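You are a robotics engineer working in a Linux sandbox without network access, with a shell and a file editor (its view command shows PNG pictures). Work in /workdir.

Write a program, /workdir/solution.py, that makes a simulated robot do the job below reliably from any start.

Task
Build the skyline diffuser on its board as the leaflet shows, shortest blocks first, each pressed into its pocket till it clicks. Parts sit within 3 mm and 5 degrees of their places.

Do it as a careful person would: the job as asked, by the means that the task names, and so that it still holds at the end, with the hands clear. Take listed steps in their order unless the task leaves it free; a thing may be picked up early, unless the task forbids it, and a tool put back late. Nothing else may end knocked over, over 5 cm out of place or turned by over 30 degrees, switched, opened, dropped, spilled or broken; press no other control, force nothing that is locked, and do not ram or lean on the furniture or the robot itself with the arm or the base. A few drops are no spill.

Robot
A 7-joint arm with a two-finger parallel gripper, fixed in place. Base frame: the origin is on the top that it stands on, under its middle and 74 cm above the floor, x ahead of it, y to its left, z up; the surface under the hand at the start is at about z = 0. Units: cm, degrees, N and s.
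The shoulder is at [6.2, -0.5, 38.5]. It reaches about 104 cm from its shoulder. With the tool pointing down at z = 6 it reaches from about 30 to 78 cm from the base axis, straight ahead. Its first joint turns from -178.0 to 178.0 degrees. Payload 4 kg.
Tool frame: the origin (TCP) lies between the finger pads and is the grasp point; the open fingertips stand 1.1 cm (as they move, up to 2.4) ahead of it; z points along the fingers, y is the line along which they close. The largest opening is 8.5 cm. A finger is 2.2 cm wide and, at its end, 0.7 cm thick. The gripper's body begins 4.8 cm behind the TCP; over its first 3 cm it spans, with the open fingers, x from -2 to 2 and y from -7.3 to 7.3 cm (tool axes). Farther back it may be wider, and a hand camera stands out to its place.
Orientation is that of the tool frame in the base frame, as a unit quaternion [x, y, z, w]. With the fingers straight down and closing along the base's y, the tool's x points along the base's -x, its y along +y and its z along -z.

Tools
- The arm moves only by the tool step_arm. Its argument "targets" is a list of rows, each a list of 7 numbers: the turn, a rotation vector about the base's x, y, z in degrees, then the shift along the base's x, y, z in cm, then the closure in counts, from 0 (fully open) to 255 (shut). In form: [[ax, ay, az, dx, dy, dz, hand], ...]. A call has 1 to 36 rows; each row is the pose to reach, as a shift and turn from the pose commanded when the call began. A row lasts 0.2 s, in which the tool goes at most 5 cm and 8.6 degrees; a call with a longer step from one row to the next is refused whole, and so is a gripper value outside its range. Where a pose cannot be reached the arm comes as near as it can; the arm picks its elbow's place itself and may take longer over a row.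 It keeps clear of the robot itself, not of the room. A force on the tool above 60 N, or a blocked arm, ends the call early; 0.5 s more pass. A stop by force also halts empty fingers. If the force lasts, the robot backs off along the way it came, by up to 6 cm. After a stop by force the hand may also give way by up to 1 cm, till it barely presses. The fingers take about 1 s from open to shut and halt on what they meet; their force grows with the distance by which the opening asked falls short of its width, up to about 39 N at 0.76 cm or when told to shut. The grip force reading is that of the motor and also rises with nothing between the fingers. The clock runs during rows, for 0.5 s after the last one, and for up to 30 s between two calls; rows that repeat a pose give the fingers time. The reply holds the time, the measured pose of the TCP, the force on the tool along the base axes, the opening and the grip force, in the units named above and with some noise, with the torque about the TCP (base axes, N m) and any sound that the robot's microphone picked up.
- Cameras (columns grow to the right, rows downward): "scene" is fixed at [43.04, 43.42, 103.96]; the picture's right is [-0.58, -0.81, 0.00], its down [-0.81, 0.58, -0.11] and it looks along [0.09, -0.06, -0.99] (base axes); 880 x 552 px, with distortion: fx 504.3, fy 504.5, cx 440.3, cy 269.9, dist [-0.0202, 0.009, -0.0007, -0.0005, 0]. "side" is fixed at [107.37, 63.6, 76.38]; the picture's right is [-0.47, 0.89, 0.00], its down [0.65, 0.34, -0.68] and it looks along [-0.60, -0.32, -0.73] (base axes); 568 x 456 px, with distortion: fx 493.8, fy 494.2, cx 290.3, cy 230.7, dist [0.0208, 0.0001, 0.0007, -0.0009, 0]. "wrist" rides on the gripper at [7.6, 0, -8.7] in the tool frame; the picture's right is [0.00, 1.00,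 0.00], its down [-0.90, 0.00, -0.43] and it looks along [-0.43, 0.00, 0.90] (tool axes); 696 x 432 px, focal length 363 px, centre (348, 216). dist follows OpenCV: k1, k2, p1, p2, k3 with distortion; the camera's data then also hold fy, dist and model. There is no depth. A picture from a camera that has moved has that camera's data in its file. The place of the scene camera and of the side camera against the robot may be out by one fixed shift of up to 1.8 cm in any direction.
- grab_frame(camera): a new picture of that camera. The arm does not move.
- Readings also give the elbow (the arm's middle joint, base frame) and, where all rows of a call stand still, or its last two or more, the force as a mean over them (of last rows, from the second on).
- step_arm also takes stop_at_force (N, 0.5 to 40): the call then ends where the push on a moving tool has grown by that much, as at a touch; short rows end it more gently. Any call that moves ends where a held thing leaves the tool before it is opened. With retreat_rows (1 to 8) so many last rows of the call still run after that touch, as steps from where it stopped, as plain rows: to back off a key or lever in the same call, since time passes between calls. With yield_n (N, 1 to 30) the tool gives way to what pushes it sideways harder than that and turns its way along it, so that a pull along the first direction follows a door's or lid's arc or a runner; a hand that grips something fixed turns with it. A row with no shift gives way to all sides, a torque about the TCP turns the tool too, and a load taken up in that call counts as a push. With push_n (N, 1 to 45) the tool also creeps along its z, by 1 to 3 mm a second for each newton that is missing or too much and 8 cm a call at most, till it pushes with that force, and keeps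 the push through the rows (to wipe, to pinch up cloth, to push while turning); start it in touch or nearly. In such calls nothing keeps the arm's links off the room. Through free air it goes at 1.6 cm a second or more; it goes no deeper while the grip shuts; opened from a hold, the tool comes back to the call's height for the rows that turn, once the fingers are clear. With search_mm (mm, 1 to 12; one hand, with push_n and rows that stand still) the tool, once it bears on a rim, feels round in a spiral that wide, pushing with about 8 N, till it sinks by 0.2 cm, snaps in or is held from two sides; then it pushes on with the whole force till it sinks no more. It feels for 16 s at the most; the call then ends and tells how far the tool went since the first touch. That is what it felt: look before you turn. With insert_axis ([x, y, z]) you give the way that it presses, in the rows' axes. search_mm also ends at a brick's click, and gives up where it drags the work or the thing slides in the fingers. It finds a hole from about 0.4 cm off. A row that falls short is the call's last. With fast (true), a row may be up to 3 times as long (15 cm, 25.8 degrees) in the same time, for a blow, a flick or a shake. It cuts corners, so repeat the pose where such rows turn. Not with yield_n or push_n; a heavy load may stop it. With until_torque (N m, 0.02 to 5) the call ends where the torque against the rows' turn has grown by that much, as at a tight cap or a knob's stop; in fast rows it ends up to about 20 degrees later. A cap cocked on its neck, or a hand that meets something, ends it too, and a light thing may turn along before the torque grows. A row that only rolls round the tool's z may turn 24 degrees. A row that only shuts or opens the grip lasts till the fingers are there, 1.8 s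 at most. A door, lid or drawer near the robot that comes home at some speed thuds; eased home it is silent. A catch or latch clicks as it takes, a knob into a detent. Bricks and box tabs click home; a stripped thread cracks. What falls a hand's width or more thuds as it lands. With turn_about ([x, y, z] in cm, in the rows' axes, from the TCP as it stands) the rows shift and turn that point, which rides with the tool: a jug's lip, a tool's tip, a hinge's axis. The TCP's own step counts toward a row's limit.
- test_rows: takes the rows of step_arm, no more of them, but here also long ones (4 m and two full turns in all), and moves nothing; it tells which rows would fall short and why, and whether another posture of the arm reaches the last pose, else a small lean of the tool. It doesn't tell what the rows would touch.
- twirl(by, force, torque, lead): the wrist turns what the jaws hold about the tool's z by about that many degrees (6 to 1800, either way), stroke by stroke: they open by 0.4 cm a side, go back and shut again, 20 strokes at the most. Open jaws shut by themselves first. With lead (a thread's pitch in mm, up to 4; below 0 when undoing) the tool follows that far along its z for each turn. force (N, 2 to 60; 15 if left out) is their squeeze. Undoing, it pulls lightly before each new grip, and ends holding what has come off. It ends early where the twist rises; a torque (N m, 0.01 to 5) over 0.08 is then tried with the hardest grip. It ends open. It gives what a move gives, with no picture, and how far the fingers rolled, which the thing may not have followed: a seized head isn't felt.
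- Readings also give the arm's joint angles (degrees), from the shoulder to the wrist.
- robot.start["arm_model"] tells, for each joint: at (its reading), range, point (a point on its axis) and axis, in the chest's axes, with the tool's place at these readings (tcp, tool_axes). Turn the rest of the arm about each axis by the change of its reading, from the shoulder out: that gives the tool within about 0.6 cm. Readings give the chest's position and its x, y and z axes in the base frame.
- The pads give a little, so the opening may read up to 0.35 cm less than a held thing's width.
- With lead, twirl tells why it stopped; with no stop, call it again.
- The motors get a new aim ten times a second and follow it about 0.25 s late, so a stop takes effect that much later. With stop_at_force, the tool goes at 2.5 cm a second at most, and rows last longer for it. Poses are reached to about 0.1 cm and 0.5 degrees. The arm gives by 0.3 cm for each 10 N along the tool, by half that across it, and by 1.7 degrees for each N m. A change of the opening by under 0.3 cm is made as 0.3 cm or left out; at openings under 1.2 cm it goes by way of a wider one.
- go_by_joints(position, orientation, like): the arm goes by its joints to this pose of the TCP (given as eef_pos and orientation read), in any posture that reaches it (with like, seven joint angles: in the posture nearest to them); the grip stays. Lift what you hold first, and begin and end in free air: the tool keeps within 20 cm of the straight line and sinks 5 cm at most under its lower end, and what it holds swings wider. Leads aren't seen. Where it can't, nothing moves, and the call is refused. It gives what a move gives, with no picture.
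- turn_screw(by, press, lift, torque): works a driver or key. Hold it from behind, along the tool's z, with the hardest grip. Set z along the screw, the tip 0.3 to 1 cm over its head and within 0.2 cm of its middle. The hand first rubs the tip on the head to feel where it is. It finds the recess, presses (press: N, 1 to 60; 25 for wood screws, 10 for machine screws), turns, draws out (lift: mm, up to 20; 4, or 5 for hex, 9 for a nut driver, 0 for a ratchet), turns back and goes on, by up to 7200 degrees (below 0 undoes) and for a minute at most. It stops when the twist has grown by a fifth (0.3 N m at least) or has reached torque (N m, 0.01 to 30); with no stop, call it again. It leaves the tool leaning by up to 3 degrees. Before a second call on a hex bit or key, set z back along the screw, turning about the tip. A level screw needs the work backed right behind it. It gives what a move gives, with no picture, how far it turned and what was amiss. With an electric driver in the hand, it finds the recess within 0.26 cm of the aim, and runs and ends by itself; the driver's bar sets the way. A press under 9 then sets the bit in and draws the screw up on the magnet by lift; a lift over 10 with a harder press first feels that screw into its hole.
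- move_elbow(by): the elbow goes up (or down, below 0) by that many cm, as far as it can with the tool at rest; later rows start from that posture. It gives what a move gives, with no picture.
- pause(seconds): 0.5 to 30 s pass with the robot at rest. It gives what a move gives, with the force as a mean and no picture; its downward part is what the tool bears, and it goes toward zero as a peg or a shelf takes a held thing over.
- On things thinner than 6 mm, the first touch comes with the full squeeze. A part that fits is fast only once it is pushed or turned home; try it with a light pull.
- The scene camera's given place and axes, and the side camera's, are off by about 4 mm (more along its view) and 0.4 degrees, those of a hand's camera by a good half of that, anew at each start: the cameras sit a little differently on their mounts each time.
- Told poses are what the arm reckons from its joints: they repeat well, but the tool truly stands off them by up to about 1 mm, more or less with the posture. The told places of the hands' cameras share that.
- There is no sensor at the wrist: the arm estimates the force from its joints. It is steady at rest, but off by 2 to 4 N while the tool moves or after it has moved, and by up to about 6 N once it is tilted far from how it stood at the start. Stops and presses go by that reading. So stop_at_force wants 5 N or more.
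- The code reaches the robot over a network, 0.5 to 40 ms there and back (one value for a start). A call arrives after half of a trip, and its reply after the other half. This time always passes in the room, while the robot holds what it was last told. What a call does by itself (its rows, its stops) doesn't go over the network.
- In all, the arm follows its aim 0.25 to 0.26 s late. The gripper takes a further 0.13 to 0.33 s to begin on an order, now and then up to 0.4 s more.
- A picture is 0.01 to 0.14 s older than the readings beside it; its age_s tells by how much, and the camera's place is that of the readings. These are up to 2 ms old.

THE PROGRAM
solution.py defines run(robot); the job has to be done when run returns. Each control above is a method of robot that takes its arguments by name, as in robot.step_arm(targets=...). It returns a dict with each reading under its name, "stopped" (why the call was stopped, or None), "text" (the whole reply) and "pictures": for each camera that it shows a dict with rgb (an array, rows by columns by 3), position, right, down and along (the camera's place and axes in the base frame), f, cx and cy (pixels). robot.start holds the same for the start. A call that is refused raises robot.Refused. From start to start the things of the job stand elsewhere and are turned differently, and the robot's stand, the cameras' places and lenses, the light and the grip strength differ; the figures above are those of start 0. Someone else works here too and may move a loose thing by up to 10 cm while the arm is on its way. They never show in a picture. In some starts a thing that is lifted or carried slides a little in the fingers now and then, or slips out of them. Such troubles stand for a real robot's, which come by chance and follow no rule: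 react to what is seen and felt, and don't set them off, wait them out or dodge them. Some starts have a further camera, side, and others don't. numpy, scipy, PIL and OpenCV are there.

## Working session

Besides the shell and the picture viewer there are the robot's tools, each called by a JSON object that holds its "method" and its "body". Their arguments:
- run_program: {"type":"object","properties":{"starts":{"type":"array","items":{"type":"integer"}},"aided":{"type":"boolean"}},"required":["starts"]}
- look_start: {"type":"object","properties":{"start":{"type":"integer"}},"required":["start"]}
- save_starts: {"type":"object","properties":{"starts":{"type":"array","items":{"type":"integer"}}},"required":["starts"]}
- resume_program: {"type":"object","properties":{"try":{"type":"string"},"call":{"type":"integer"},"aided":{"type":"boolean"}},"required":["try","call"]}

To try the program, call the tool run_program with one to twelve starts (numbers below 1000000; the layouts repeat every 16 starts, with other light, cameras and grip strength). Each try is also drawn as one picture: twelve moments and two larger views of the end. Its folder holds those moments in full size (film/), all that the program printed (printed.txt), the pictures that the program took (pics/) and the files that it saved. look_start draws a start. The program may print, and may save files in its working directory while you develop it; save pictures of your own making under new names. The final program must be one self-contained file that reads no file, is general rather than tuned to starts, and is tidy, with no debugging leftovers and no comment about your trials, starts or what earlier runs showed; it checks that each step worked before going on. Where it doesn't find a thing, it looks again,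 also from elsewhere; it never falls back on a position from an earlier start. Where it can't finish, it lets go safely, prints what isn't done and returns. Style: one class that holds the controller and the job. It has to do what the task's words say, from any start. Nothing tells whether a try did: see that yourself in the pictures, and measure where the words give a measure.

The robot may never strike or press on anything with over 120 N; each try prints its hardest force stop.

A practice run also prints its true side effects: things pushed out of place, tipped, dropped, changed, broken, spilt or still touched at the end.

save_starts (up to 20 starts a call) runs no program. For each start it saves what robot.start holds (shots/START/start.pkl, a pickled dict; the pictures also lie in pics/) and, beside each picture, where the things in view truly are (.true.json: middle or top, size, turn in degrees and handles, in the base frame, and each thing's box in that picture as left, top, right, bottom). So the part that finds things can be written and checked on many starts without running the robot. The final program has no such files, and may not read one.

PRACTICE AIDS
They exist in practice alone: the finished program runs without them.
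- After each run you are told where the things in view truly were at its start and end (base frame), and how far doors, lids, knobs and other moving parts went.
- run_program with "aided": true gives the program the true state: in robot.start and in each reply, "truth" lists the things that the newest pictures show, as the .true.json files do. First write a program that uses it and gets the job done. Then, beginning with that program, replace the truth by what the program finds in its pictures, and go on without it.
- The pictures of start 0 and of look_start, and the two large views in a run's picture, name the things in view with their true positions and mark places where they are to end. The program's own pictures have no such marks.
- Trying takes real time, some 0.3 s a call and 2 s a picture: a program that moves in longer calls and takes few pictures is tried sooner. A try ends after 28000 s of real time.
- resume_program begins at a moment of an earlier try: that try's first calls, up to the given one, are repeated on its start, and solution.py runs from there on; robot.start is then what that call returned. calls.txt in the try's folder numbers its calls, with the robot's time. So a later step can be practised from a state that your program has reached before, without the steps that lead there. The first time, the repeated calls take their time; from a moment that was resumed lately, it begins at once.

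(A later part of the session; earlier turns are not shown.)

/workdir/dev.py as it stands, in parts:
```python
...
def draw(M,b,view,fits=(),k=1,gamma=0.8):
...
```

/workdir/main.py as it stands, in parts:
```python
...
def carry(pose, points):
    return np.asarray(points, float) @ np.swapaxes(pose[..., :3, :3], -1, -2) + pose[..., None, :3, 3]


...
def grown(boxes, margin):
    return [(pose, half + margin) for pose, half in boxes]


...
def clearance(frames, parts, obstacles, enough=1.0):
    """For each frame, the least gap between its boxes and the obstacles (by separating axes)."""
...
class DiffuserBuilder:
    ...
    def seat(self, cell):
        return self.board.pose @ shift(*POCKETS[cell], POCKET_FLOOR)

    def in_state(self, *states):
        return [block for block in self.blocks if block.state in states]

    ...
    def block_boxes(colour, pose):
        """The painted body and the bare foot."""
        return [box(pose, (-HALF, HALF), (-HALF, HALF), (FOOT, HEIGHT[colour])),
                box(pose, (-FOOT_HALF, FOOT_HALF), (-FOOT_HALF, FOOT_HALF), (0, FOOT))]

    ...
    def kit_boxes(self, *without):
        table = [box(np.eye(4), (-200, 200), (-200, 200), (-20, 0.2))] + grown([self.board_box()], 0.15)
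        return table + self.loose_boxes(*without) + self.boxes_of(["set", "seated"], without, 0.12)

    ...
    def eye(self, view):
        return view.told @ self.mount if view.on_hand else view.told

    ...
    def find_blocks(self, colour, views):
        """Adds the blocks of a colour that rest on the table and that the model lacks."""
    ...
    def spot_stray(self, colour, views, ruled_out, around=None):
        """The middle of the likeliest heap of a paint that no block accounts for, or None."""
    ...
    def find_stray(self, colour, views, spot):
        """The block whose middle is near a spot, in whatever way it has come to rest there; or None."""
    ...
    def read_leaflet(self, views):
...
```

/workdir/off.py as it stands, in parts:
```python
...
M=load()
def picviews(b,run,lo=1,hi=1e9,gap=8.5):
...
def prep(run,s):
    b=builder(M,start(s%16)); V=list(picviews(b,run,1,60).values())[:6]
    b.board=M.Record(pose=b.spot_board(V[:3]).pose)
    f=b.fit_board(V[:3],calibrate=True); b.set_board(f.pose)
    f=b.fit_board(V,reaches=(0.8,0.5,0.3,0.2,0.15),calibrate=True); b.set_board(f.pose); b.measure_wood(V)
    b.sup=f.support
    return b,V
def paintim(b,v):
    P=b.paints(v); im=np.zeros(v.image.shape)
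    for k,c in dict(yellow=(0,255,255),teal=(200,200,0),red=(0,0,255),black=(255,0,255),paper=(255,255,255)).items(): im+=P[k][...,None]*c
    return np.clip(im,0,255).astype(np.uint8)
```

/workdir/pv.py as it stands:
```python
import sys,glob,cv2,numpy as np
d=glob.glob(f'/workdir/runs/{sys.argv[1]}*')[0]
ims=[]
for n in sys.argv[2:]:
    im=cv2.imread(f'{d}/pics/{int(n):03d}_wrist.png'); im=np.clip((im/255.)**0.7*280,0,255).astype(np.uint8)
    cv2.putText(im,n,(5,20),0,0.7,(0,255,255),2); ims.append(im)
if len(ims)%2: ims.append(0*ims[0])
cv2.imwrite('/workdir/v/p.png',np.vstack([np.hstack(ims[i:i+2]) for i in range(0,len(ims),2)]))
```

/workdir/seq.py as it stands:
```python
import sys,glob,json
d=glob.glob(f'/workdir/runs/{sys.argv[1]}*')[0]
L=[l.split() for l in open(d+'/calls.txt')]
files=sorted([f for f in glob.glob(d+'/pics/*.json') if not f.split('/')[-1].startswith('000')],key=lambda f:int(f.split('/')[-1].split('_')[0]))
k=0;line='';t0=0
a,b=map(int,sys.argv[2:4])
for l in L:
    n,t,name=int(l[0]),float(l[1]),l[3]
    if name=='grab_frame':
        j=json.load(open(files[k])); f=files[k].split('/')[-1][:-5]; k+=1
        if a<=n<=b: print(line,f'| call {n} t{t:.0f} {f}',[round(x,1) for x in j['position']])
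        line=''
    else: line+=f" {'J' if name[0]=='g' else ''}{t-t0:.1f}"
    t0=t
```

View /workdir/v/p.png

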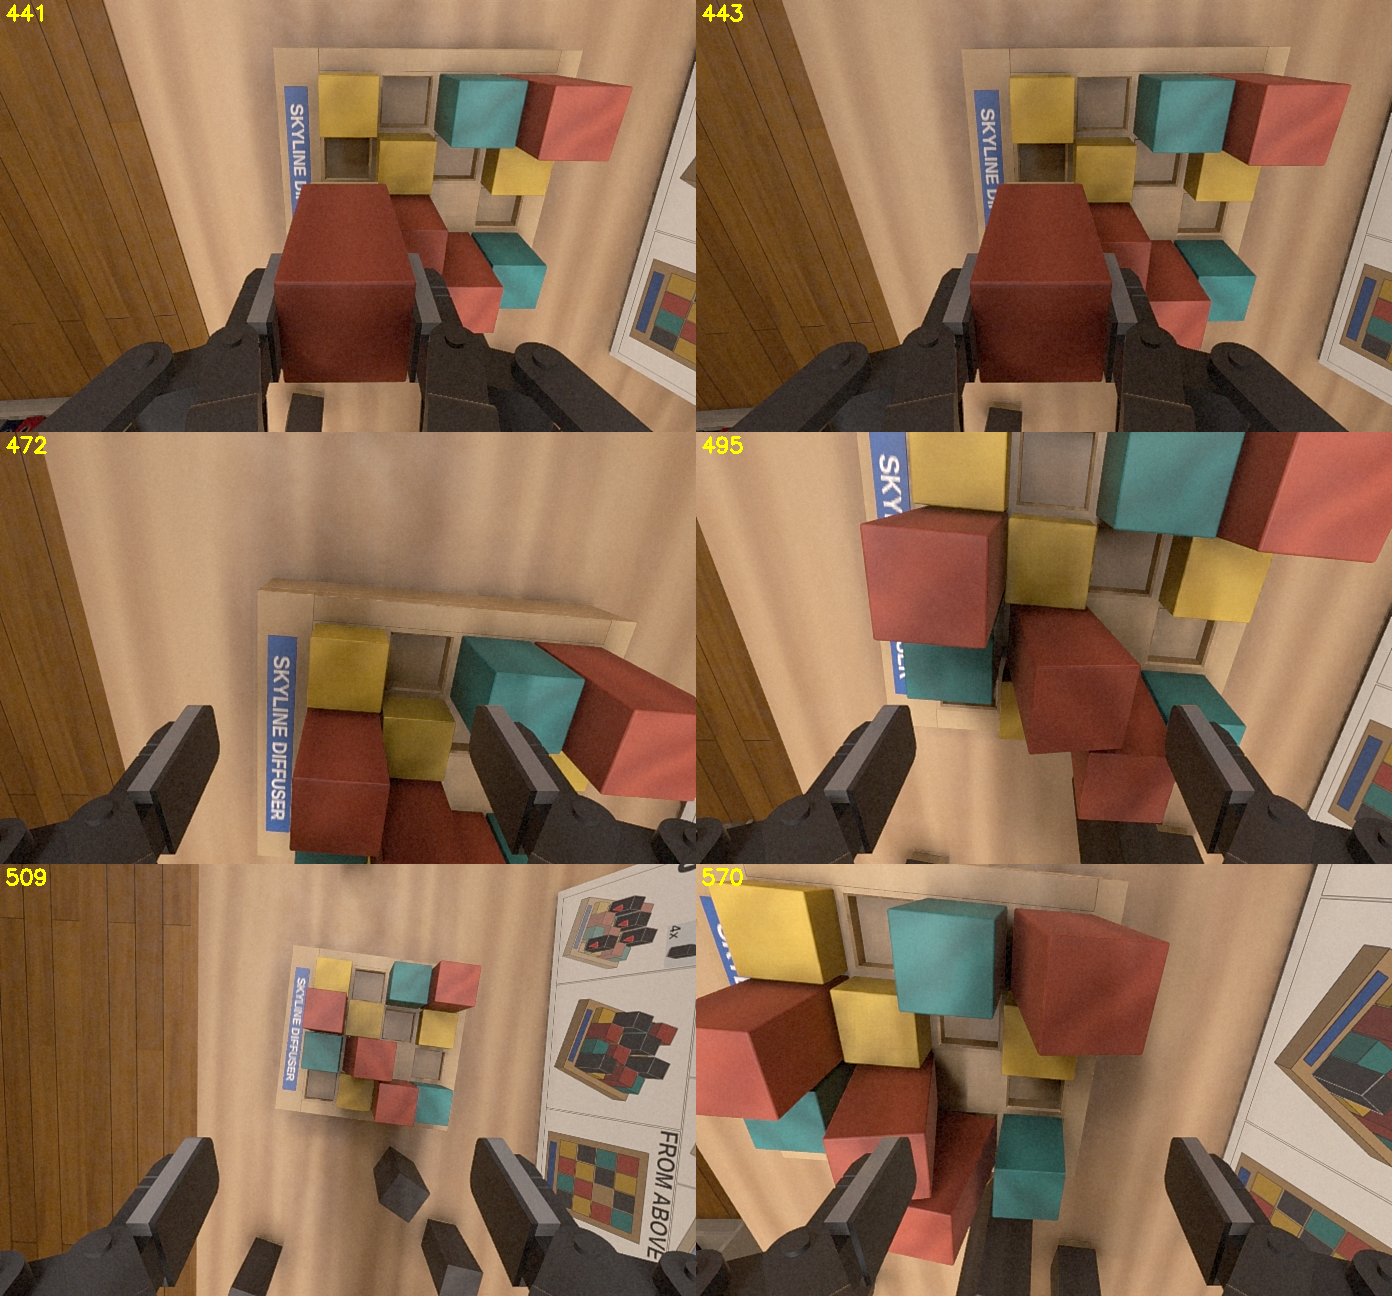

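```bash
cd /workdir && python seq.py 024_start81016 230 700 | cut -c1-200
```

```text
 1.1 0.9 0.9 1.4 2.6 1.3 0.9 2.0 1.1 2.0 1.5 1.5 2.5 1.4 0.9 6.2 0.9 J1.5 1.0 | call 248 t415 284_wrist [57.5, -8.5, 23.2]
 1.0 | call 250 t416 286_wrist [57.5, -8.5, 23.1]
 1.0 0.9 2.6 0.9 0.9 1.8 1.1 2.5 J2.3 1.0 | call 261 t431 297_wrist [32.9, -30.4, 31.2]
 5.4 1.5 1.7 1.2 1.2 J4.0 0.9 | call 269 t447 306_wrist [42.5, -14.5, 23.2]
 3.0 | call 271 t450 308_wrist [42.5, -14.2, 18.2]
 1.0 1.0 2.5 0.9 0.9 1.8 1.1 1.6 J9.5 0.9 | call 282 t472 320_wrist [69.4, -1.8, 26.5]
 3.0 | call 284 t475 322_wrist [69.4, -1.8, 21.3]
 1.0 1.0 0.9 2.4 2.5 1.4 0.9 2.0 1.1 1.9 1.2 1.6 2.6 1.3 0.9 2.4 1.0 J4.8 0.9 | call 304 t507 343_wrist [52.0, 1.1, 23.2]
 1.7 | call 306 t508 345_wrist [51.9, 1.1, 20.8]
 1.0 1.0 2.1 0.9 1.0 2.2 1.1 1.4 1.4 2.5 J1.4 0.9 | call 319 t525 359_wrist [49.1, -0.2, 45.3]
 J3.6 1.0 | call 322 t530 362_wrist [83.0, -0.3, 45.9]
 J3.0 0.9 | call 325 t534 365_wrist [62.1, -0.1, 45.9]
 J11.2 1.0 | call 328 t546 369_wrist [53.7, -9.4, 40.0]
 J6.6 1.0 | call 331 t554 372_wrist [69.5, -0.2, 40.0]
 J6.6 0.9 | call 334 t561 375_wrist [53.6, 9.0, 40.0]
 3.5 J6.6 0.9 | call 338 t572 379_wrist [49.6, -25.9, 23.3]
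 2.0 | call 340 t574 382_wrist [49.5, -25.9, 20.6]
 1.1 0.9 2.5 1.0 0.9 1.9 1.2 1.5 J5.1 0.9 | call 351 t591 393_wrist [61.2, -12.8, 29.1]
 2.0 | call 353 t593 395_wrist [61.1, -12.9, 26.3]
 1.0 0.9 1.0 3.5 1.6 1.1 2.1 1.0 1.6 2.6 1.3 0.9 2.1 J5.7 1.0 | call 369 t621 412_wrist [51.9, 1.0, 23.2]
 1.8 | call 371 t622 414_wrist [51.8, 1.1, 20.7]
 1.0 1.0 2.5 0.9 1.0 1.9 1.1 1.8 J5.0 0.9 | call 382 t640 426_wrist [69.6, -5.8, 29.0]
 2.0 | call 384 t642 428_wrist [69.3, -5.7, 26.4]
 1.0 1.0 0.9 3.4 2.5 1.3 1.1 1.6 1.1 2.1 1.0 1.5 2.5 1.4 0.9 2.0 J5.2 0.9 | call 403 t673 448_wrist [83.6, -6.5, 24.3]
 2.0 | call 405 t675 450_wrist [83.6, -6.2, 21.7]
 1.1 0.9 2.5 0.9 1.0 1.7 1.2 1.7 J1.7 1.0 | call 416 t689 461_wrist [71.7, -1.6, 31.3]
 1.5 | call 418 t690 463_wrist [71.7, -1.4, 29.8]
 1.1 0.9 0.9 4.6 2.5 1.3 1.1 1.7 1.2 1.9 1.1 1.7 2.6 1.3 0.9 2.0 J2.5 0.9 | call 437 t721 483_wrist [84.8, -21.9, 25.0]
 2.0 | call 439 t723 485_wrist [84.5, -22.1, 22.6]
 1.0 2.2 0.9 1.8 1.1 1.9 J5.2 0.9 | call 448 t738 494_wrist [57.3, -4.4, 33.3]
 1.5 | call 450 t739 496_wrist [57.4, -4.4, 31.8]
 1.1 1.0 0.9 4.8 1.7 1.1 2.2 1.5 1.5 2.5 1.4 0.9 2.2 J6.6 0.9 | call 466 t769 513_wrist [33.1, -30.1, 23.3]
 1.0 | call 468 t770 515_wrist [32.7, -30.3, 23.1]
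 1.1 0.9 2.5 1.0 0.9 1.7 1.1 1.8 J6.5 1.0 | call 479 t789 527_wrist [61.3, -5.8, 33.0]
 1.6 | call 481 t790 529_wrist [61.4, -5.5, 31.2]
 1.1 0.9 1.0 4.3 2.5 1.3 1.2 2.0 1.1 2.1 1.0 1.5 2.5 1.3 1.0 2.3 J6.6 0.9 | call 500 t825 548_wrist [46.0, 12.5, 23.2]
 1.0 | call 502 t826 550_wrist [45.9, 12.4, 23.1]
 1.0 0.9 2.7 0.9 0.9 2.0 1.1 2.0 J1.9 0.9 | call 513 t840 562_wrist [65.0, -1.3, 32.9]
 1.6 | call 515 t842 564_wrist [64.9, -1.4, 31.4]
 1.1 0.9 1.0 2.8 0.9 0.9 3.2 1.5 1.2 2.1 0.9 1.6 2.5 1.3 1.0 2.7 J1.0 0.9 | call 534 t870 583_wrist [68.9, -1.4, 24.6]
 2.2 1.7 1.6 2.5 1.3 1.1 2.4 1.1 J1.0 1.0 | call 545 t886 595_wrist [68.9, -5.2, 25.3]
 2.6 1.2 1.5 2.6 1.3 0.9 1.4 2.3 J2.4 0.9 | call 556 t903 606_wrist [49.3, -3.4, 45.5]
 J3.7 0.9 | call 559 t907 609_wrist [83.3, -3.4, 46.1]
 J3.0 1.0 | call 562 t911 612_wrist [62.3, -3.2, 46.1]
 J10.1 0.9 | call 565 t922 616_wrist [54.9, -14.2, 38.9]
 J6.6 1.0 | call 568 t930 619_wrist [71.4, -6.8, 39.0]
 J6.6 0.9 | call 571 t938 622_wrist [56.7, 3.9, 39.0]
 J10.9 0.9 | call 574 t949 625_wrist [42.2, 18.7, 44.5]
 J3.0 0.9 | call 577 t953 628_wrist [73.4, 17.9, 44.2]
 J9.9 0.9 | call 580 t964 631_wrist [55.5, -14.4, 45.5]
 J6.7 0.9 | call 583 t972 635_wrist [72.1, -7.1, 45.6]
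 J6.7 0.9 | call 586 t979 638_wrist [57.4, 3.6, 45.5]
 J15.8 0.9 | call 589 t996 641_wrist [38.5, -24.6, 44.0]
 J3.0 0.9 | call 592 t1000 644_wrist [70.3, -25.7, 43.6]
 J6.4 0.9 | call 595 t1007 647_wrist [83.3, -8.7, 28.8]
 J6.7 0.9 | call 598 t1015 650_wrist [94.7, 0.3, 35.0]
 J6.7 0.9 | call 601 t1023 654_wrist [83.1, 9.4, 28.7]
 J12.9 0.9 | call 604 t1036 657_wrist [45.6, -5.5, 42.2]
 J4.1 0.9 | call 607 t1041 660_wrist [90.2, -4.2, 45.2]
 J9.7 0.9 | call 610 t1052 663_wrist [87.1, -13.9, 23.2]
 J6.7 0.9 | call 613 t1060 666_wrist [97.0, -5.5, 32.2]
 J6.5 0.9 | call 616 t1067 669_wrist [84.8, 6.7, 30.7]
 J14.6 0.9 | call 619 t1082 673_wrist [63.3, 10.4, 45.7]
 5.0 J2.3 1.0 | call 623 t1091 677_wrist [77.0, -1.4, 23.0]
 2.4 1.9 1.9 2.5 1.3 1.0 2.4 1.1 J5.4 0.9 | call 634 t1112 688_wrist [65.4, -12.7, 23.0]
 2.5 1.9 1.0 1.0 1.3 2.3 J5.6 0.9 | call 643 t1128 697_wrist [49.4, -1.4, 45.5]
 J3.6 0.9 | call 646 t1133 700_wrist [83.2, -1.8, 46.0]
 J3.0 0.9 | call 649 t1137 703_wrist [62.4, -1.4, 45.9]
 J9.8 0.9 | call 652 t1147 707_wrist [60.2, -14.5, 38.5]
 J6.7 0.9 | call 655 t1155 710_wrist [77.0, -6.9, 38.5]
 J6.6 0.9 | call 658 t1163 713_wrist [62.1, 3.6, 38.5]
 J17.7 0.9 | call 661 t1181 716_wrist [54.9, -14.3, 38.5]
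 J6.7 0.9 | call 664 t1189 719_wrist [71.5, -6.8, 38.6]
 J6.6 1.0 | call 667 t1196 722_wrist [56.8, 3.9, 38.5]
 J11.2 0.9 | call 670 t1209 726_wrist [45.6, 16.0, 45.3]
 J3.2 0.9 | call 673 t1213 729_wrist [76.4, 15.0, 45.2]
 J10.1 0.9 | call 676 t1224 732_wrist [55.9, -14.5, 45.3]
 J6.6 0.9 | call 679 t1231 735_wrist [72.5, -7.2, 45.2]
 J6.7 0.9 | call 682 t1239 738_wrist [57.8, 3.6, 45.2]
 J17.2 0.9 | call 685 t1257 741_wrist [37.2, -24.9, 43.7]
 J2.9 0.9 | call 688 t1261 744_wrist [69.1, -26.0, 43.3]
 J6.5 1.0 | call 691 t1269 747_wrist [83.0, -8.8, 29.0]
 J6.6 1.0 | call 694 t1276 751_wrist [94.3, 0.4, 35.1]
 J6.6 0.9 | call 697 t1284 754_wrist [82.9, 9.5, 28.7]
 J13.0 0.9 | call 700 t1298 757_wrist [45.5, -6.2, 42.1]
```

```bash
cd /workdir && python seq.py 024_start81012 20 330 | cut -c1-220
```

```text
 J6.6 0.9 | call 20 t42 025_wrist [31.5, -39.1, 31.9]
 17.8 J3.5 0.9 | call 24 t65 030_wrist [38.2, -64.1, 23.3]
 4.0 | call 26 t69 033_wrist [38.1, -64.0, 15.7]
 1.0 0.9 2.1 0.9 0.9 1.7 1.1 1.5 J3.4 0.9 | call 37 t83 046_wrist [28.1, -46.6, 24.9]
 3.8 | call 39 t87 048_wrist [28.1, -46.4, 17.8]
 1.1 0.9 0.9 1.4 2.5 1.3 1.1 1.7 1.1 2.1 1.0 1.6 2.5 1.3 0.9 2.0 1.1 J1.6 0.9 | call 59 t114 073_wrist [29.9, -28.4, 22.2]
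 3.8 | call 61 t118 075_wrist [30.0, -28.2, 14.8]
 1.0 2.1 1.7 1.1 1.5 J3.9 0.9 | call 69 t130 085_wrist [29.1, -46.1, 23.9]
 3.8 | call 71 t134 087_wrist [29.0, -46.2, 16.6]
 1.1 0.9 0.9 1.7 2.1 1.1 2.1 1.1 1.5 2.5 1.3 0.9 2.7 1.5 J3.0 J2.7 J3.3 J3.3 0.9 | call 91 t168 111_wrist [18.4, -22.0, 28.7]
 5.0 | call 93 t173 114_wrist [18.4, -22.1, 18.2]
 1.0 0.9 2.1 0.9 0.9 1.9 1.1 2.0 J7.9 J4.7 0.9 | call 105 t198 128_wrist [26.3, -49.1, 30.3]
 3.2 1.3 2.3 J6.4 0.9 | call 111 t212 135_wrist [18.2, -39.1, 44.7]
 J2.4 0.9 | call 114 t215 138_wrist [45.5, -55.0, 45.8]
 J2.4 0.9 | call 117 t218 141_wrist [30.4, -41.1, 45.8]
 J14.7 0.9 | call 120 t234 145_wrist [21.2, -43.2, 38.3]
 J6.6 0.9 | call 123 t241 148_wrist [36.9, -52.1, 38.3]
 J6.5 0.9 | call 126 t249 152_wrist [36.7, -34.1, 38.2]
 J8.6 0.9 | call 129 t258 155_wrist [34.5, -26.1, 44.4]
 J1.8 0.9 | call 132 t261 159_wrist [51.9, -39.1, 45.0]
 J9.2 1.0 | call 135 t271 162_wrist [21.2, -42.4, 44.3]
 J6.6 0.8 | call 138 t279 166_wrist [36.8, -51.2, 44.3]
 J6.6 0.9 | call 141 t286 169_wrist [36.5, -33.2, 44.3]
 J12.5 0.9 | call 144 t300 173_wrist [0.6, -41.7, 45.3]
 J2.5 0.9 | call 147 t303 176_wrist [25.0, -63.5, 45.2]
 J6.9 0.9 | call 150 t311 179_wrist [36.8, -67.5, 30.0]
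 J6.7 0.9 | call 153 t318 183_wrist [50.6, -72.9, 35.1]
 J6.6 0.9 | call 156 t326 186_wrist [52.2, -58.2, 30.0]
 J9.8 J3.8 0.9 | call 160 t340 191_wrist [-3.6, -37.2, 42.2]
 J2.4 J2.4 0.9 | call 164 t346 195_wrist [50.3, -65.1, 45.5]
 J8.2 0.9 | call 167 t355 199_wrist [30.1, -74.0, 26.2]
 J6.6 0.9 | call 170 t363 202_wrist [43.6, -82.0, 35.1]
 J6.5 1.0 | call 173 t370 205_wrist [46.5, -66.6, 26.2]
 J9.4 J3.5 0.9 | call 177 t384 210_wrist [40.6, -28.6, 45.9]
 7.6 J3.6 0.9 | call 181 t396 214_wrist [52.4, -60.4, 24.2]
 0.9 | call 183 t397 216_wrist [52.2, -60.4, 24.2]
 1.0 0.9 2.5 0.9 0.9 1.7 1.1 2.5 J1.3 0.9 | call 194 t411 228_wrist [37.0, -67.0, 32.5]
 5.4 1.8 1.5 1.1 1.1 J2.5 1.7 | call 202 t426 237_wrist [61.2, -58.3, 24.3]
 4.0 | call 204 t430 239_wrist [61.1, -58.4, 16.7]
 0.9 0.9 2.1 0.9 0.9 1.7 1.1 1.8 J5.1 0.8 | call 215 t446 250_wrist [29.8, -51.2, 25.9]
 3.7 1.3 J5.3 0.9 | call 220 t457 256_wrist [15.8, -39.9, 44.7]
 J2.1 0.9 | call 223 t460 259_wrist [39.3, -50.0, 45.0]
 J1.7 0.9 | call 226 t463 262_wrist [26.5, -38.9, 45.7]
 J13.5 0.9 | call 229 t477 266_wrist [26.2, -42.7, 41.6]
 J6.9 0.9 | call 232 t485 269_wrist [33.5, -46.8, 41.6]
 J6.8 0.9 | call 235 t493 272_wrist [33.4, -38.6, 41.7]
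 J8.0 1.0 | call 238 t502 276_wrist [31.9, -28.9, 45.0]
 J2.2 0.9 | call 241 t505 279_wrist [44.3, -36.2, 44.4]
 J10.6 0.9 | call 244 t516 282_wrist [26.4, -42.7, 48.2]
 J6.8 0.9 | call 247 t524 285_wrist [33.5, -46.9, 48.3]
 J6.9 0.9 | call 250 t532 289_wrist [33.5, -38.7, 48.2]
 J15.2 0.9 | call 253 t548 292_wrist [3.0, -41.2, 45.7]
 J1.7 0.9 | call 256 t550 295_wrist [23.8, -55.1, 44.2]
 J6.2 0.9 | call 259 t558 298_wrist [40.1, -63.8, 31.6]
 J7.1 0.9 | call 262 t566 302_wrist [48.5, -69.6, 35.3]
 J7.1 0.9 | call 265 t574 305_wrist [47.3, -59.6, 31.6]
 J9.9 J4.2 0.9 | call 269 t588 309_wrist [-3.1, -33.2, 43.8]
 J2.3 J2.2 0.9 | call 273 t594 313_wrist [47.5, -61.8, 45.0]
 J8.7 0.9 | call 276 t604 317_wrist [49.9, -60.4, 29.8]
 2.5 2.5 2.5 0.9 | call 281 t612 323_wrist [58.7, -64.9, 34.2]
 2.7 2.3 2.3 0.9 | call 286 t620 329_wrist [56.3, -55.3, 29.7]
 J12.1 0.9 | call 289 t633 332_wrist [39.6, -29.7, 45.9]
 J5.0 0.9 | call 292 t639 336_wrist [33.1, -51.1, 25.9]
 3.7 | call 294 t643 338_wrist [33.2, -51.1, 19.4]
 1.0 0.9 0.9 1.2 0.9 0.9 1.3 0.9 0.9 1.4 0.9 0.9 1.3 0.9 0.9 1.3 0.9 0.9 1.3 1.0 0.8 1.5 0.9 1.3 0.9 J2.6 0.9 | call 322 t672 367_wrist [16.4, -39.8, 44.8]
 J2.1 0.9 | call 325 t675 370_wrist [39.6, -49.6, 45.0]
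 J1.7 1.0 | call 328 t678 373_wrist [26.9, -38.6, 45.6]
```

```bash
cd /workdir && python pv.py 024_start81012 128 141 145 148 250 338
```

```text
(no output)
```

View /workdir/v/p.png

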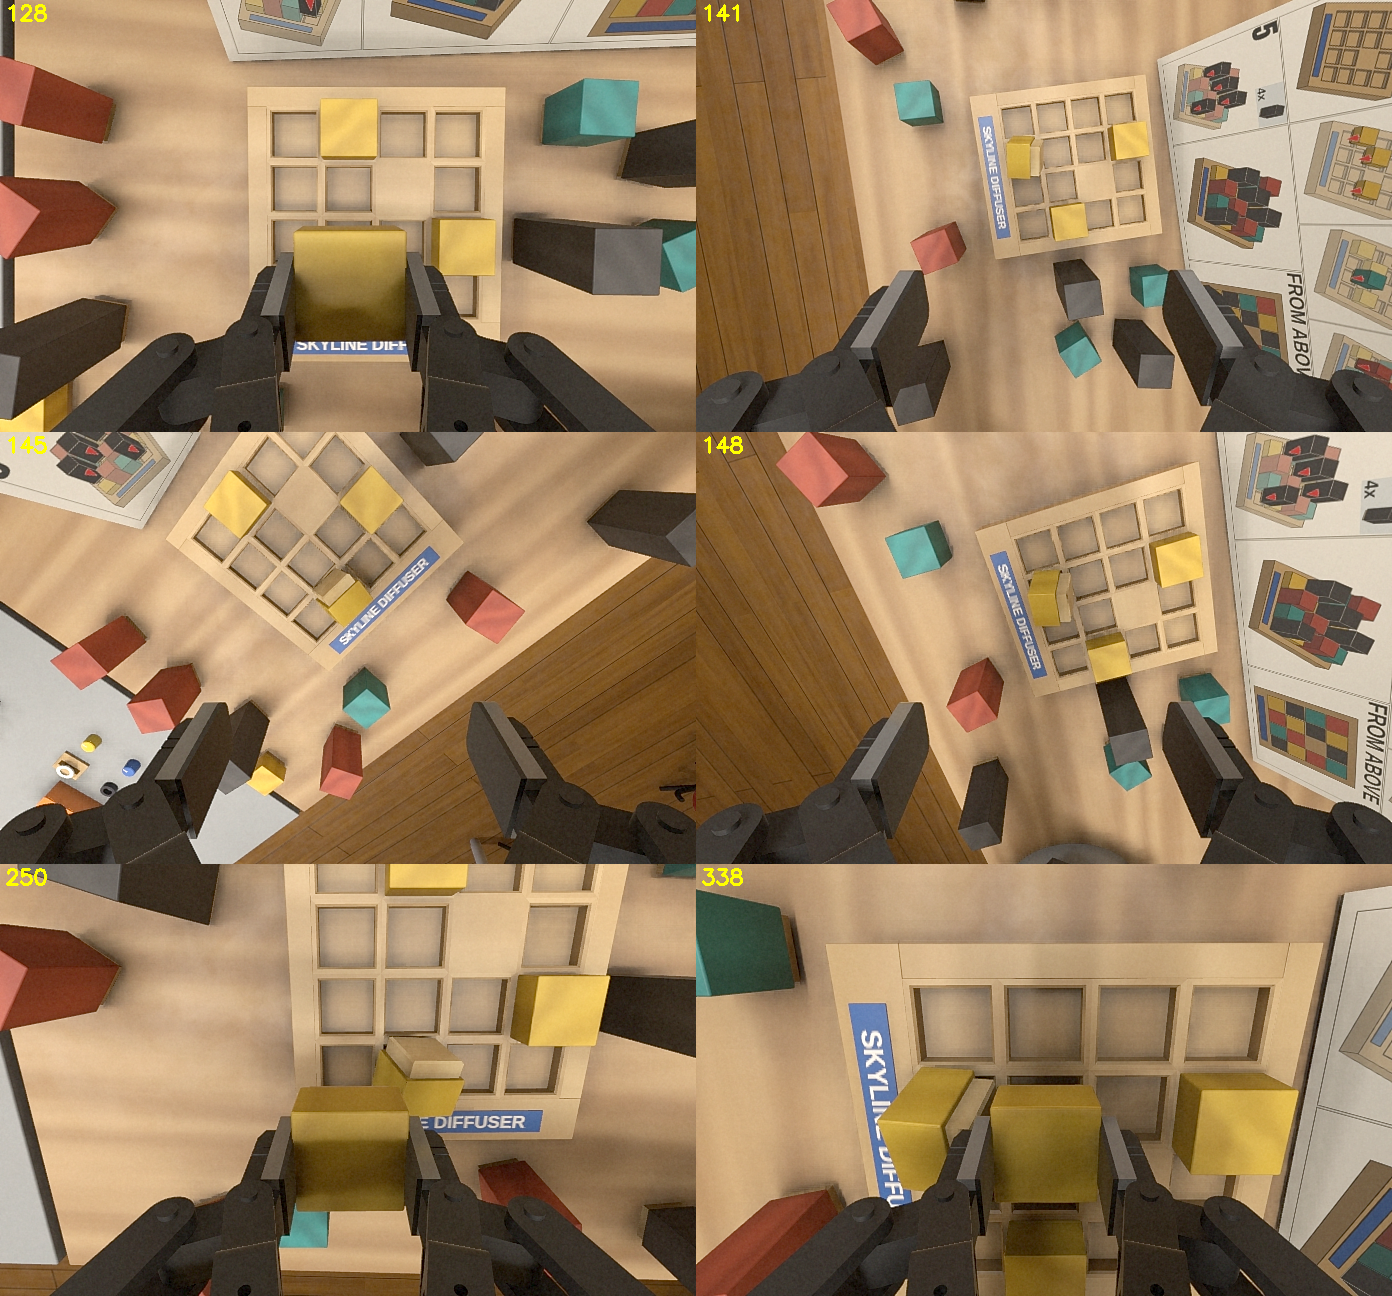

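```bash
cd /workdir && cat off.py dev.py; head -50 synth.py; grep -l find_stray t*.py
```

```text
from dev import *
from scipy.spatial.transform import Rotation as R
M=load()
def picviews(b,run,lo=1,hi=1e9,gap=8.5):
    d=glob.glob(f'/workdir/runs/{run}*')[0]; out={}; keep=b.reading
    for f in sorted(glob.glob(d+'/pics/*_wrist.png'),key=lambda f:int(f.split('/')[-1].split('_')[0])):
        n=int(f.split('/')[-1].split('_')[0])
        if lo<=n<=hi:
            p=json.load(open(f[:-4]+'.json')); p['rgb']=cv2.imread(f)[:,:,::-1]
            T=b.camera_pose(p)@np.linalg.inv(b.lens)
            b.reading=dict(keep,eef_pos=T[:3,3],orientation=R.from_matrix(T[:3,:3]).as_quat(),finger_gap=gap)
            out[n]=b.make_view(p,True)
    b.reading=keep
    return out
def prep(run,s):
    b=builder(M,start(s%16)); V=list(picviews(b,run,1,60).values())[:6]
    b.board=M.Record(pose=b.spot_board(V[:3]).pose)
    f=b.fit_board(V[:3],calibrate=True); b.set_board(f.pose)
    f=b.fit_board(V,reaches=(0.8,0.5,0.3,0.2,0.15),calibrate=True); b.set_board(f.pose); b.measure_wood(V)
    b.sup=f.support
    return b,V
def paintim(b,v):
    P=b.paints(v); im=np.zeros(v.image.shape)
    for k,c in dict(yellow=(0,255,255),teal=(200,200,0),red=(0,0,255),black=(255,0,255),paper=(255,255,255)).items(): im+=P[k][...,None]*c
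    return np.clip(im,0,255).astype(np.uint8)
import pickle, json, glob, sys, time, types, importlib.util, numpy as np, cv2
np.set_printoptions(suppress=True,precision=2,linewidth=170)
def load():
    src=''.join(open(f).read() for f in sorted(glob.glob('/workdir/src/*.py')))
    open('/workdir/main.py','w').write(src)
    import main; return main
def truth0(s): return json.load(open(f'/workdir/shots/{s%16}/pics/000_scene.true.json'))['things']
def start(s): return pickle.load(open(f'/workdir/shots/{s}/start.pkl','rb'))
def builder(M,st): return M.DiffuserBuilder(types.SimpleNamespace(start=st,Refused=KeyError))
def logviews(b,path):
    V=[]
    for d in pickle.load(open(path,'rb')):
        if d['cam']=='wrist': b.reading=d['move']; V.append(b.make_view(d['pic'],True))
    return V
def yaw(T): return np.degrees(np.arctan2(T[1,0],T[0,0]))
def compare(M,b,T):
    out=[]
    for k in b.blocks:
        c=M.carry(k.pose,[(0,0,M.HEIGHT[k.colour]/2)])[0]
        t=min([t for t in T if k.colour in t['name']],key=lambda t:np.linalg.norm(c-t['centre']))
        e=np.linalg.norm(c-t['centre']); tilt=np.degrees(np.arccos(np.clip(k.pose[2,2],-1,1)))
        dy=(yaw(k.pose)-t['yaw']+45)%90-45 if tilt<45 else (np.degrees(np.arctan2(k.pose[1,2],k.pose[0,2]))-t['yaw']+45)%90-45
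        out.append((k.colour,e,dy,tilt-t['tilt']))
    return out
def draw(M,b,view,fits=(),k=1,gamma=0.8):
    im=cv2.resize((255*(np.clip(view.image,0,255)[:,:,::-1]/255)**gamma).astype(np.uint8),None,fx=k,fy=k,interpolation=cv2.INTER_CUBIC)
    for f in fits:
        for m in getattr(f,'matches',[]):
            if m.view is view:
                px=b.project(view,M.carry(np.linalg.inv(b.eye(view))@f.pose,m.points))
                for p,t,w in zip(px,m.target,m.weight):
                    cv2.circle(im,tuple(int(v) for v in (p+.5)*k),1,(0,255,0) if w>.5 else (255,0,255),-1)
                    if w>.5 and np.linalg.norm(p-t)>1.3: cv2.line(im,tuple(int(v) for v in (p+.5)*k),tuple(int(v) for v in (t+.5)*k),(0,0,255))
    return im
def tile(ims,n,path='/workdir/v/a.png'):
    ims=list(ims)
    while len(ims)%n: ims.append(np.zeros_like(ims[0]))
    cv2.imwrite(path,np.vstack([np.hstack(ims[i:i+n]) for i in range(0,len(ims),n)]))
def prepared(M,s):
    b=builder(M,start(s)); V=logviews(b,f'/workdir/runs/006_start{s}/log.pkl')
    b.board=M.Record(pose=b.spot_board(V[:3]).pose)
    b.set_board(b.fit_board(V[:3],calibrate=True).pose)
    b.set_board(b.fit_board(V,reaches=(0.8,0.5,0.3,0.2,0.15),calibrate=True).pose); b.measure_wood(V)
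    return b,V
def rectify(M,b,v,P,xs,ys,res=0.1):
    X=np.arange(*xs,res); Y=np.arange(ys[1],ys[0],-res)
    g=M.grid(Y,X,[0])[:,[1,0,2]]
    px=b.project(v,M.carry(np.linalg.inv(b.eye(v))@P,g)).reshape(len(Y),len(X),2)
    return np.ascontiguousarray(np.clip(M.sample(np.array(v.image),px)[:,:,::-1]*1.2,0,255).astype(np.uint8))
def true_poses(M,t):
    col=t['name'].split()[0]; h=M.HEIGHT[col]; c=t['centre']
    if t['tilt']<45: return col,[M.shift(c[0],c[1],c[2]-h/2 if c[2]-h/2>0.2 else 0)@M.turn('z',t['yaw'])]
    return col,[M.shift(c[0],c[1],1.9)@M.turn('z',t['yaw']+k*90)@M.turn('y',90)@M.shift(0,0,-h/2) for k in range(4)]
def tl(T): return round(np.degrees(np.arccos(np.clip(-T[2,2],-1,1))))
def plan_through(M,b):
    out=''
    for _ in range(30):
        col=b.colour_in_turn()
        if not col: break
        t=time.time(); B=[k for k in b.in_state('loose') if k.colour==col]
        ch=b.choose_pick(B) or b.choose_pick([o for k in B for o in b.blocks_in_way(k)])
        if not ch: return out+f' STUCK {col} {[(k.pose[:2,3].round(),k.pose[:3,2].round(1)) for k in B]}'
        k,g=ch; out+=f' {k.colour[0]}{tl(k.pose@g)}'; b.held,b.grip,k.state=k,g,'held'
        pose,cell=b.choose_place(); b.held=None
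        if cell: k.state='seated'; k.cell=cell; k.pose=b.seat(cell); out+=f'>{tl(g)}'
        else: k.state='loose'; k.pose=pose; k.moves+=1; out+=f'>T{"u" if pose[2,2]>.5 else "l"}{tl(pose@g)}'
        if time.time()-t>2: out+=f'({time.time()-t:.0f}s)'
    return out
def runlog(d): return pickle.load(open(glob.glob(f'/workdir/runs/{d}*/log.pkl')[0],'rb'))
def runviews(b,run,lo=0,hi=1e9):
    """call index (1-based in log) -> view"""
    st,L=runlog(run); d=glob.glob(f'/workdir/runs/{run}*')[0]; files=sorted(glob.glob(d+'/pics/*.png'),key=lambda f:int(f.split('/')[-1].split('_')[0])); files=[f for f in files if not f.split('/')[-1].startswith('000')]
    out={}; last=st; k=0; keep=b.reading
    for i,(n,kw,r) in enumerate(L):
        if isinstance(r,str): continue
        if n=='grab_frame':
            f=files[k]; k+=1
            if lo<=i+1<=hi:
                cam=kw['camera']; p=dict(r['pictures'][cam]); p['rgb']=cv2.imread(f)[:,:,::-1]; b.reading=last
                out[i+1]=b.make_view(p,cam=='wrist'); out[i+1].reading=last; out[i+1].truth=r.get('truth')
        else: last=r
    b.reading=keep
    return out
def runprep(M,run):
    st,L=runlog(run); b=builder(M,st); V=list(runviews(b,run,0,40).values())[:6]
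    b.board=M.Record(pose=b.spot_board(V[:3]).pose)
    b.set_board(b.fit_board(V[:3],calibrate=True).pose)
    b.set_board(b.fit_board(V,reaches=(0.8,0.5,0.3,0.2,0.15),calibrate=True).pose); b.measure_wood(V)
    return b,V
from replay import *
from numpy.linalg import inv,norm
from scipy.spatial.transform import Rotation as Rot
BASE={'yellow':(1.08,1.1,.42),'teal':(.38,.82,1.02),'red':(1.0,.6,.68),'black':(.36,.45,.62),'wood':(1.1,1.12,1.05)}
def paste(M,b,v,col,P,rng):
    eye=b.eye(v); parts=b.block_boxes(col,P); px=np.vstack([b.project(v,M.carry(inv(eye),M.corners(s))) for s in parts])
    lo=np.maximum(px.min(0).astype(int)-3,0); hi=np.minimum(px.max(0).astype(int)+4,v.image.shape[1::-1])
    if (hi-lo<2).any(): return
    X,Y=np.meshgrid(np.arange(lo[0]*2,hi[0]*2)/2-.25,np.arange(lo[1]*2,hi[1]*2)/2-.25)
    d=np.stack([(X-v.centre[0])/v.focal[0],(Y-v.centre[1])/v.focal[1],X*0+1],-1).reshape(-1,3)@eye[:3,:3].T
    best=np.full(len(d),np.inf); rgb=np.zeros((len(d),3))
    for (T,h),c in zip(parts,(col,'wood')):
        o=inv(T)[:3]@np.r_[eye[:3,3],1]; r=d@T[:3,:3]+1e-9; a,c2=(-h-o)/r,(h-o)/r; mn=np.minimum(a,c2); t=mn.max(1); ok=(t<np.maximum(a,c2).min(1))&(t<best)
        k=mn.argmax(1); n=-np.sign(r[np.arange(len(d)),k])[:,None]*T[:3,:3].T[k]
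        sh=.58+.42*n[:,2]+.08*n[:,0]; best[ok]=t[ok]; rgb[ok]=(b.wood*BASE[c]*np.maximum(sh,.3)[:,None])[ok]
    ok=np.isfinite(best); ok[ok]=~M.hidden(eye[:3,3],eye[:3,3]+d[ok]*best[ok,None],b.solids()+v.hand)
    sz=tuple(int(x) for x in hi-lo); al=cv2.resize(ok.reshape(X.shape).astype(np.float32),sz,interpolation=cv2.INTER_AREA); im=cv2.resize((rgb*ok[:,None]).reshape(X.shape+(3,)).astype(np.float32),sz,interpolation=cv2.INTER_AREA)
    al,im=cv2.GaussianBlur(al,(0,0),.9)[...,None],cv2.GaussianBlur(im,(0,0),.9)
    roi=v.image[lo[1]:hi[1],lo[0]:hi[0]]; roi[:]=roi*(1-al)+im+al*rng.normal(size=roi.shape)*1.2; v.paints=None
def stray_pose(M,b,col,rng):
    h=M.HEIGHT[col]; R=np.eye(4); k=rng.integers(3)
    R[:3,:3]=Rot.random(random_state=rng).as_matrix() if k==0 else (M.turn('z',rng.uniform(0,360))@M.turn('y',rng.choice([0,19,90,90,180]) if k==1 else rng.uniform(50,130)))[:3,:3]
    P=b.board.pose@M.shift(*rng.uniform(-9,9,2),0)@R@M.shift(0,0,-h/2)
    Z=M.shift(0,0,np.arange(0,20,.1))@P
    return Z[np.argmax(M.clearance(Z,b.block_boxes(col,np.eye(4)),b.kit_boxes())>-.1)]
if __name__=='__main__':
  M=load(); rng=np.random.default_rng(int(sys.argv[1])); ims=[]
  for run in sys.argv[2:]:
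    b,V0=runprep(M,run); b.read_leaflet(V0); b.take_stock(V0); B=list(b.blocks); V0=[small(v) for v in V0]
    for col in list(M.HEIGHT)*2:
        b.blocks=list(B); V=[big(v) for v in V0]; P=stray_pose(M,b,col,rng); mid=M.carry(P,[(0,0,(M.HEIGHT[col]+1.1)/2)])[0]
        for v in V: paste(M,b,v,col,P,rng)
        M.COUNT[col]+=1; t=time.time()
        b.find_blocks(col,V[:3]); wrong=len(b.blocks)>15; b.blocks=list(B)
        s0=b.spot_stray(col,V[:3],[]); s1=b.spot_stray(col,V,[],s0) if s0 is not None else None
        k=b.find_stray(col,V[3:]+V[:3],s1) if s1 is not None else None; M.COUNT[col]-=1
        e=None
        if k:
            D=inv(P)@k.pose; e=(round(norm(M.carry(k.pose,[(0,0,(M.HEIGHT[col]+1.1)/2)])[0]-mid),2),round(np.degrees(np.arccos(np.clip(D[2,2],-1,1)))),round((yaw(D)+45)%90-45),round(b.fit_block(k,V,M.ANY_WAY).support,2))
        print(run,col,f'tilt {np.degrees(np.arccos(P[2,2])):.0f} z {mid[2]:.1f}','TABLE!'*wrong,None if s0 is None else (s0-mid).round(1),None if s1 is None else (s1-mid).round(1),e and tuple(map(float,e)),f'{time.time()-t:.0f}s',flush=True)
        ims.append(draw(M,b,V[3])[::2,::2])
  tile(ims[:8],4)
t19.py
```

```bash
cd /workdir && cat > t41.py <<'EOF'
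from off import *
import copy
run='024_start81012'
b,V=prep(run,81012); print(b.sup,b.board.pose[:3,3]); b.read_leaflet(V)
for c in reversed(M.HEIGHT): b.find_blocks(c,V)
print(len(b.blocks))
Y=[k for k in b.blocks if k.colour=='yellow']; Y.sort(key=lambda k:-k.pose[0,3]); print([k.pose[:2,3] for k in Y])
for k,c in zip(Y[1:3],[(0,1),(2,3)]): k.state='seated'; k.cell=c; k.pose=b.seat(c)
b.blocks=[k for k in b.blocks if k is not Y[3]]
A=picviews(b,run,135,210); print(list(A)); W=list(A.values())
keep=list(b.blocks)
b.blocks=b.in_state('seated')
for c in reversed(M.HEIGHT): b.find_blocks(c,W[:3])
print(len(b.blocks),[(k.colour,k.pose[:3,3]) for k in b.blocks if k.colour=='yellow'])
s=b.spot_stray('yellow',W[:3],[]); print('spot',s)
b.find_blocks('yellow',W[:6]); print(len(b.blocks))
s=b.spot_stray('yellow',W[:6],[],s); print('spot',s)
fb=b.fit_block
def f(block,views,slack,*a,**k):
    r=fb(block,views,slack,*a,**k); body=M.grown(b.block_boxes('yellow',np.eye(4))[:1],-.5)
    print(M.carry(r.pose,[(0,0,1.75)])[0],r.pose[:3,2],round(r.support,2),r.seen,round(r.contrast,1),M.clearance(r.pose[None],body,b.kit_boxes())); return r
b.fit_block=f
cf=b.confirm
def g(c,tr,v,s): print([(round(t.share,2),round(t.total,1)) for t in tr]); return cf(c,tr,v,s)
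b.confirm=g
k=b.find_stray('yellow',W[3:6]+W[:3],s); print(k and k.pose)
cv2.imwrite('v/a.png',np.vstack([np.hstack([draw(M,b,v),paintim(b,v)]) for v in W[3:6]]))
EOF
python t41.py
```

```text
0.9961058281696619 [ 26.2  -46.27  -0.04]
15
[array([ 56.89, -53.92]), array([ 30.72, -62.98]), array([ 21.21, -28.33]), array([ 15.93, -23.95])]
[135, 138, 141, 145, 148, 152, 155, 159, 162, 166, 169, 173, 176, 179, 183, 186, 191, 195, 199, 202, 205, 210]
14 [('yellow', array([ 22.6 , -41.33,   3.26])), ('yellow', array([ 23.07, -52.63,   3.25])), ('yellow', array([ 56.9 , -53.83,  -0.  ]))]
spot [ 31.63 -43.12   7.1 ]
14
spot [ 31.42 -42.93   7.24]
[(np.float64(0.99), np.float64(57.8)), (np.float64(1.0), np.float64(56.4)), (np.float64(1.0), np.float64(57.6)), (np.float64(1.0), np.float64(57.8)), (np.float64(0.96), np.float64(56.4)), (np.float64(0.97), np.float64(52.8)), (np.float64(0.95), np.float64(52.8)), (np.float64(0.95), np.float64(55.2)), (np.float64(0.98), np.float64(57.5)), (np.float64(0.97), np.float64(56.4)), (np.float64(0.99), np.float64(58.0)), (np.float64(0.95), np.float64(52.7))]
[ 30.88 -43.87   6.06] [ 0.79  0.58 -0.19] 0.77 489 36.2 [-0.43]
[ 31.76 -43.23   5.84] [-0.79 -0.59  0.2 ] 0.71 393 17.8 [-0.43]
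[ 30.88 -43.87   6.06] [ 0.79  0.58 -0.19] 0.77 489 35.7 [-0.43]
[ 31.76 -43.23   5.85] [-0.79 -0.59  0.2 ] 0.71 401 18.4 [-0.43]
[ 30.88 -43.87   6.06] [ 0.79  0.58 -0.19] 0.78 487 36.1 [-0.43]
[ 31.76 -43.23   5.84] [-0.79 -0.59  0.2 ] 0.71 401 18.5 [-0.43]
[ 30.88 -43.87   6.06] [ 0.79  0.58 -0.19] 0.78 485 36.2 [-0.43]
[ 31.76 -43.23   5.85] [-0.79 -0.59  0.2 ] 0.7 405 18.5 [-0.43]
[ 30.88 -43.87   6.06] [ 0.79  0.58 -0.19] 0.81 443 34.3 [-0.43]
[ 31.76 -43.23   5.85] [-0.79 -0.59  0.19] 0.7 386 16.2 [-0.42]
[ 30.88 -43.87   6.06] [ 0.79  0.58 -0.19] 0.81 438 33.4 [-0.43]
[ 31.74 -43.24   5.84] [-0.78 -0.58  0.21] 0.67 449 17.5 [-0.44]
[ 30.92 -43.9    6.16] [ 0.79  0.59 -0.19] 0.66 420 24.2 [-0.28]
[ 31.51 -43.25   5.55] [-0.71 -0.63  0.31] 0.3 409 -3.3 [-0.49]
[ 30.87 -43.88   6.08] [ 0.79  0.58 -0.2 ] 0.8 452 34.9 [-0.42]
[ 31.75 -43.23   5.84] [-0.79 -0.58  0.2 ] 0.69 445 18.2 [-0.44]
[ 30.88 -43.87   6.07] [ 0.79  0.58 -0.19] 0.79 490 36.0 [-0.41]
[ 31.76 -43.22   5.86] [-0.79 -0.59  0.19] 0.7 386 16.2 [-0.42]
[ 30.88 -43.87   6.06] [ 0.79  0.58 -0.19] 0.8 457 34.2 [-0.43]
[ 31.75 -43.23   5.84] [-0.79 -0.59  0.2 ] 0.72 389 18.2 [-0.43]
[ 30.88 -43.87   6.06] [ 0.79  0.58 -0.19] 0.77 489 35.5 [-0.42]
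[ 31.75 -43.23   5.85] [-0.79 -0.59  0.2 ] 0.71 399 18.3 [-0.43]
[ 30.9  -43.89   6.1 ] [ 0.79  0.58 -0.2 ] 0.79 444 31.9 [-0.38]
[ 31.43 -43.3    5.47] [-0.71 -0.61  0.36] 0.26 391 -5.8 [-0.56]
None
```

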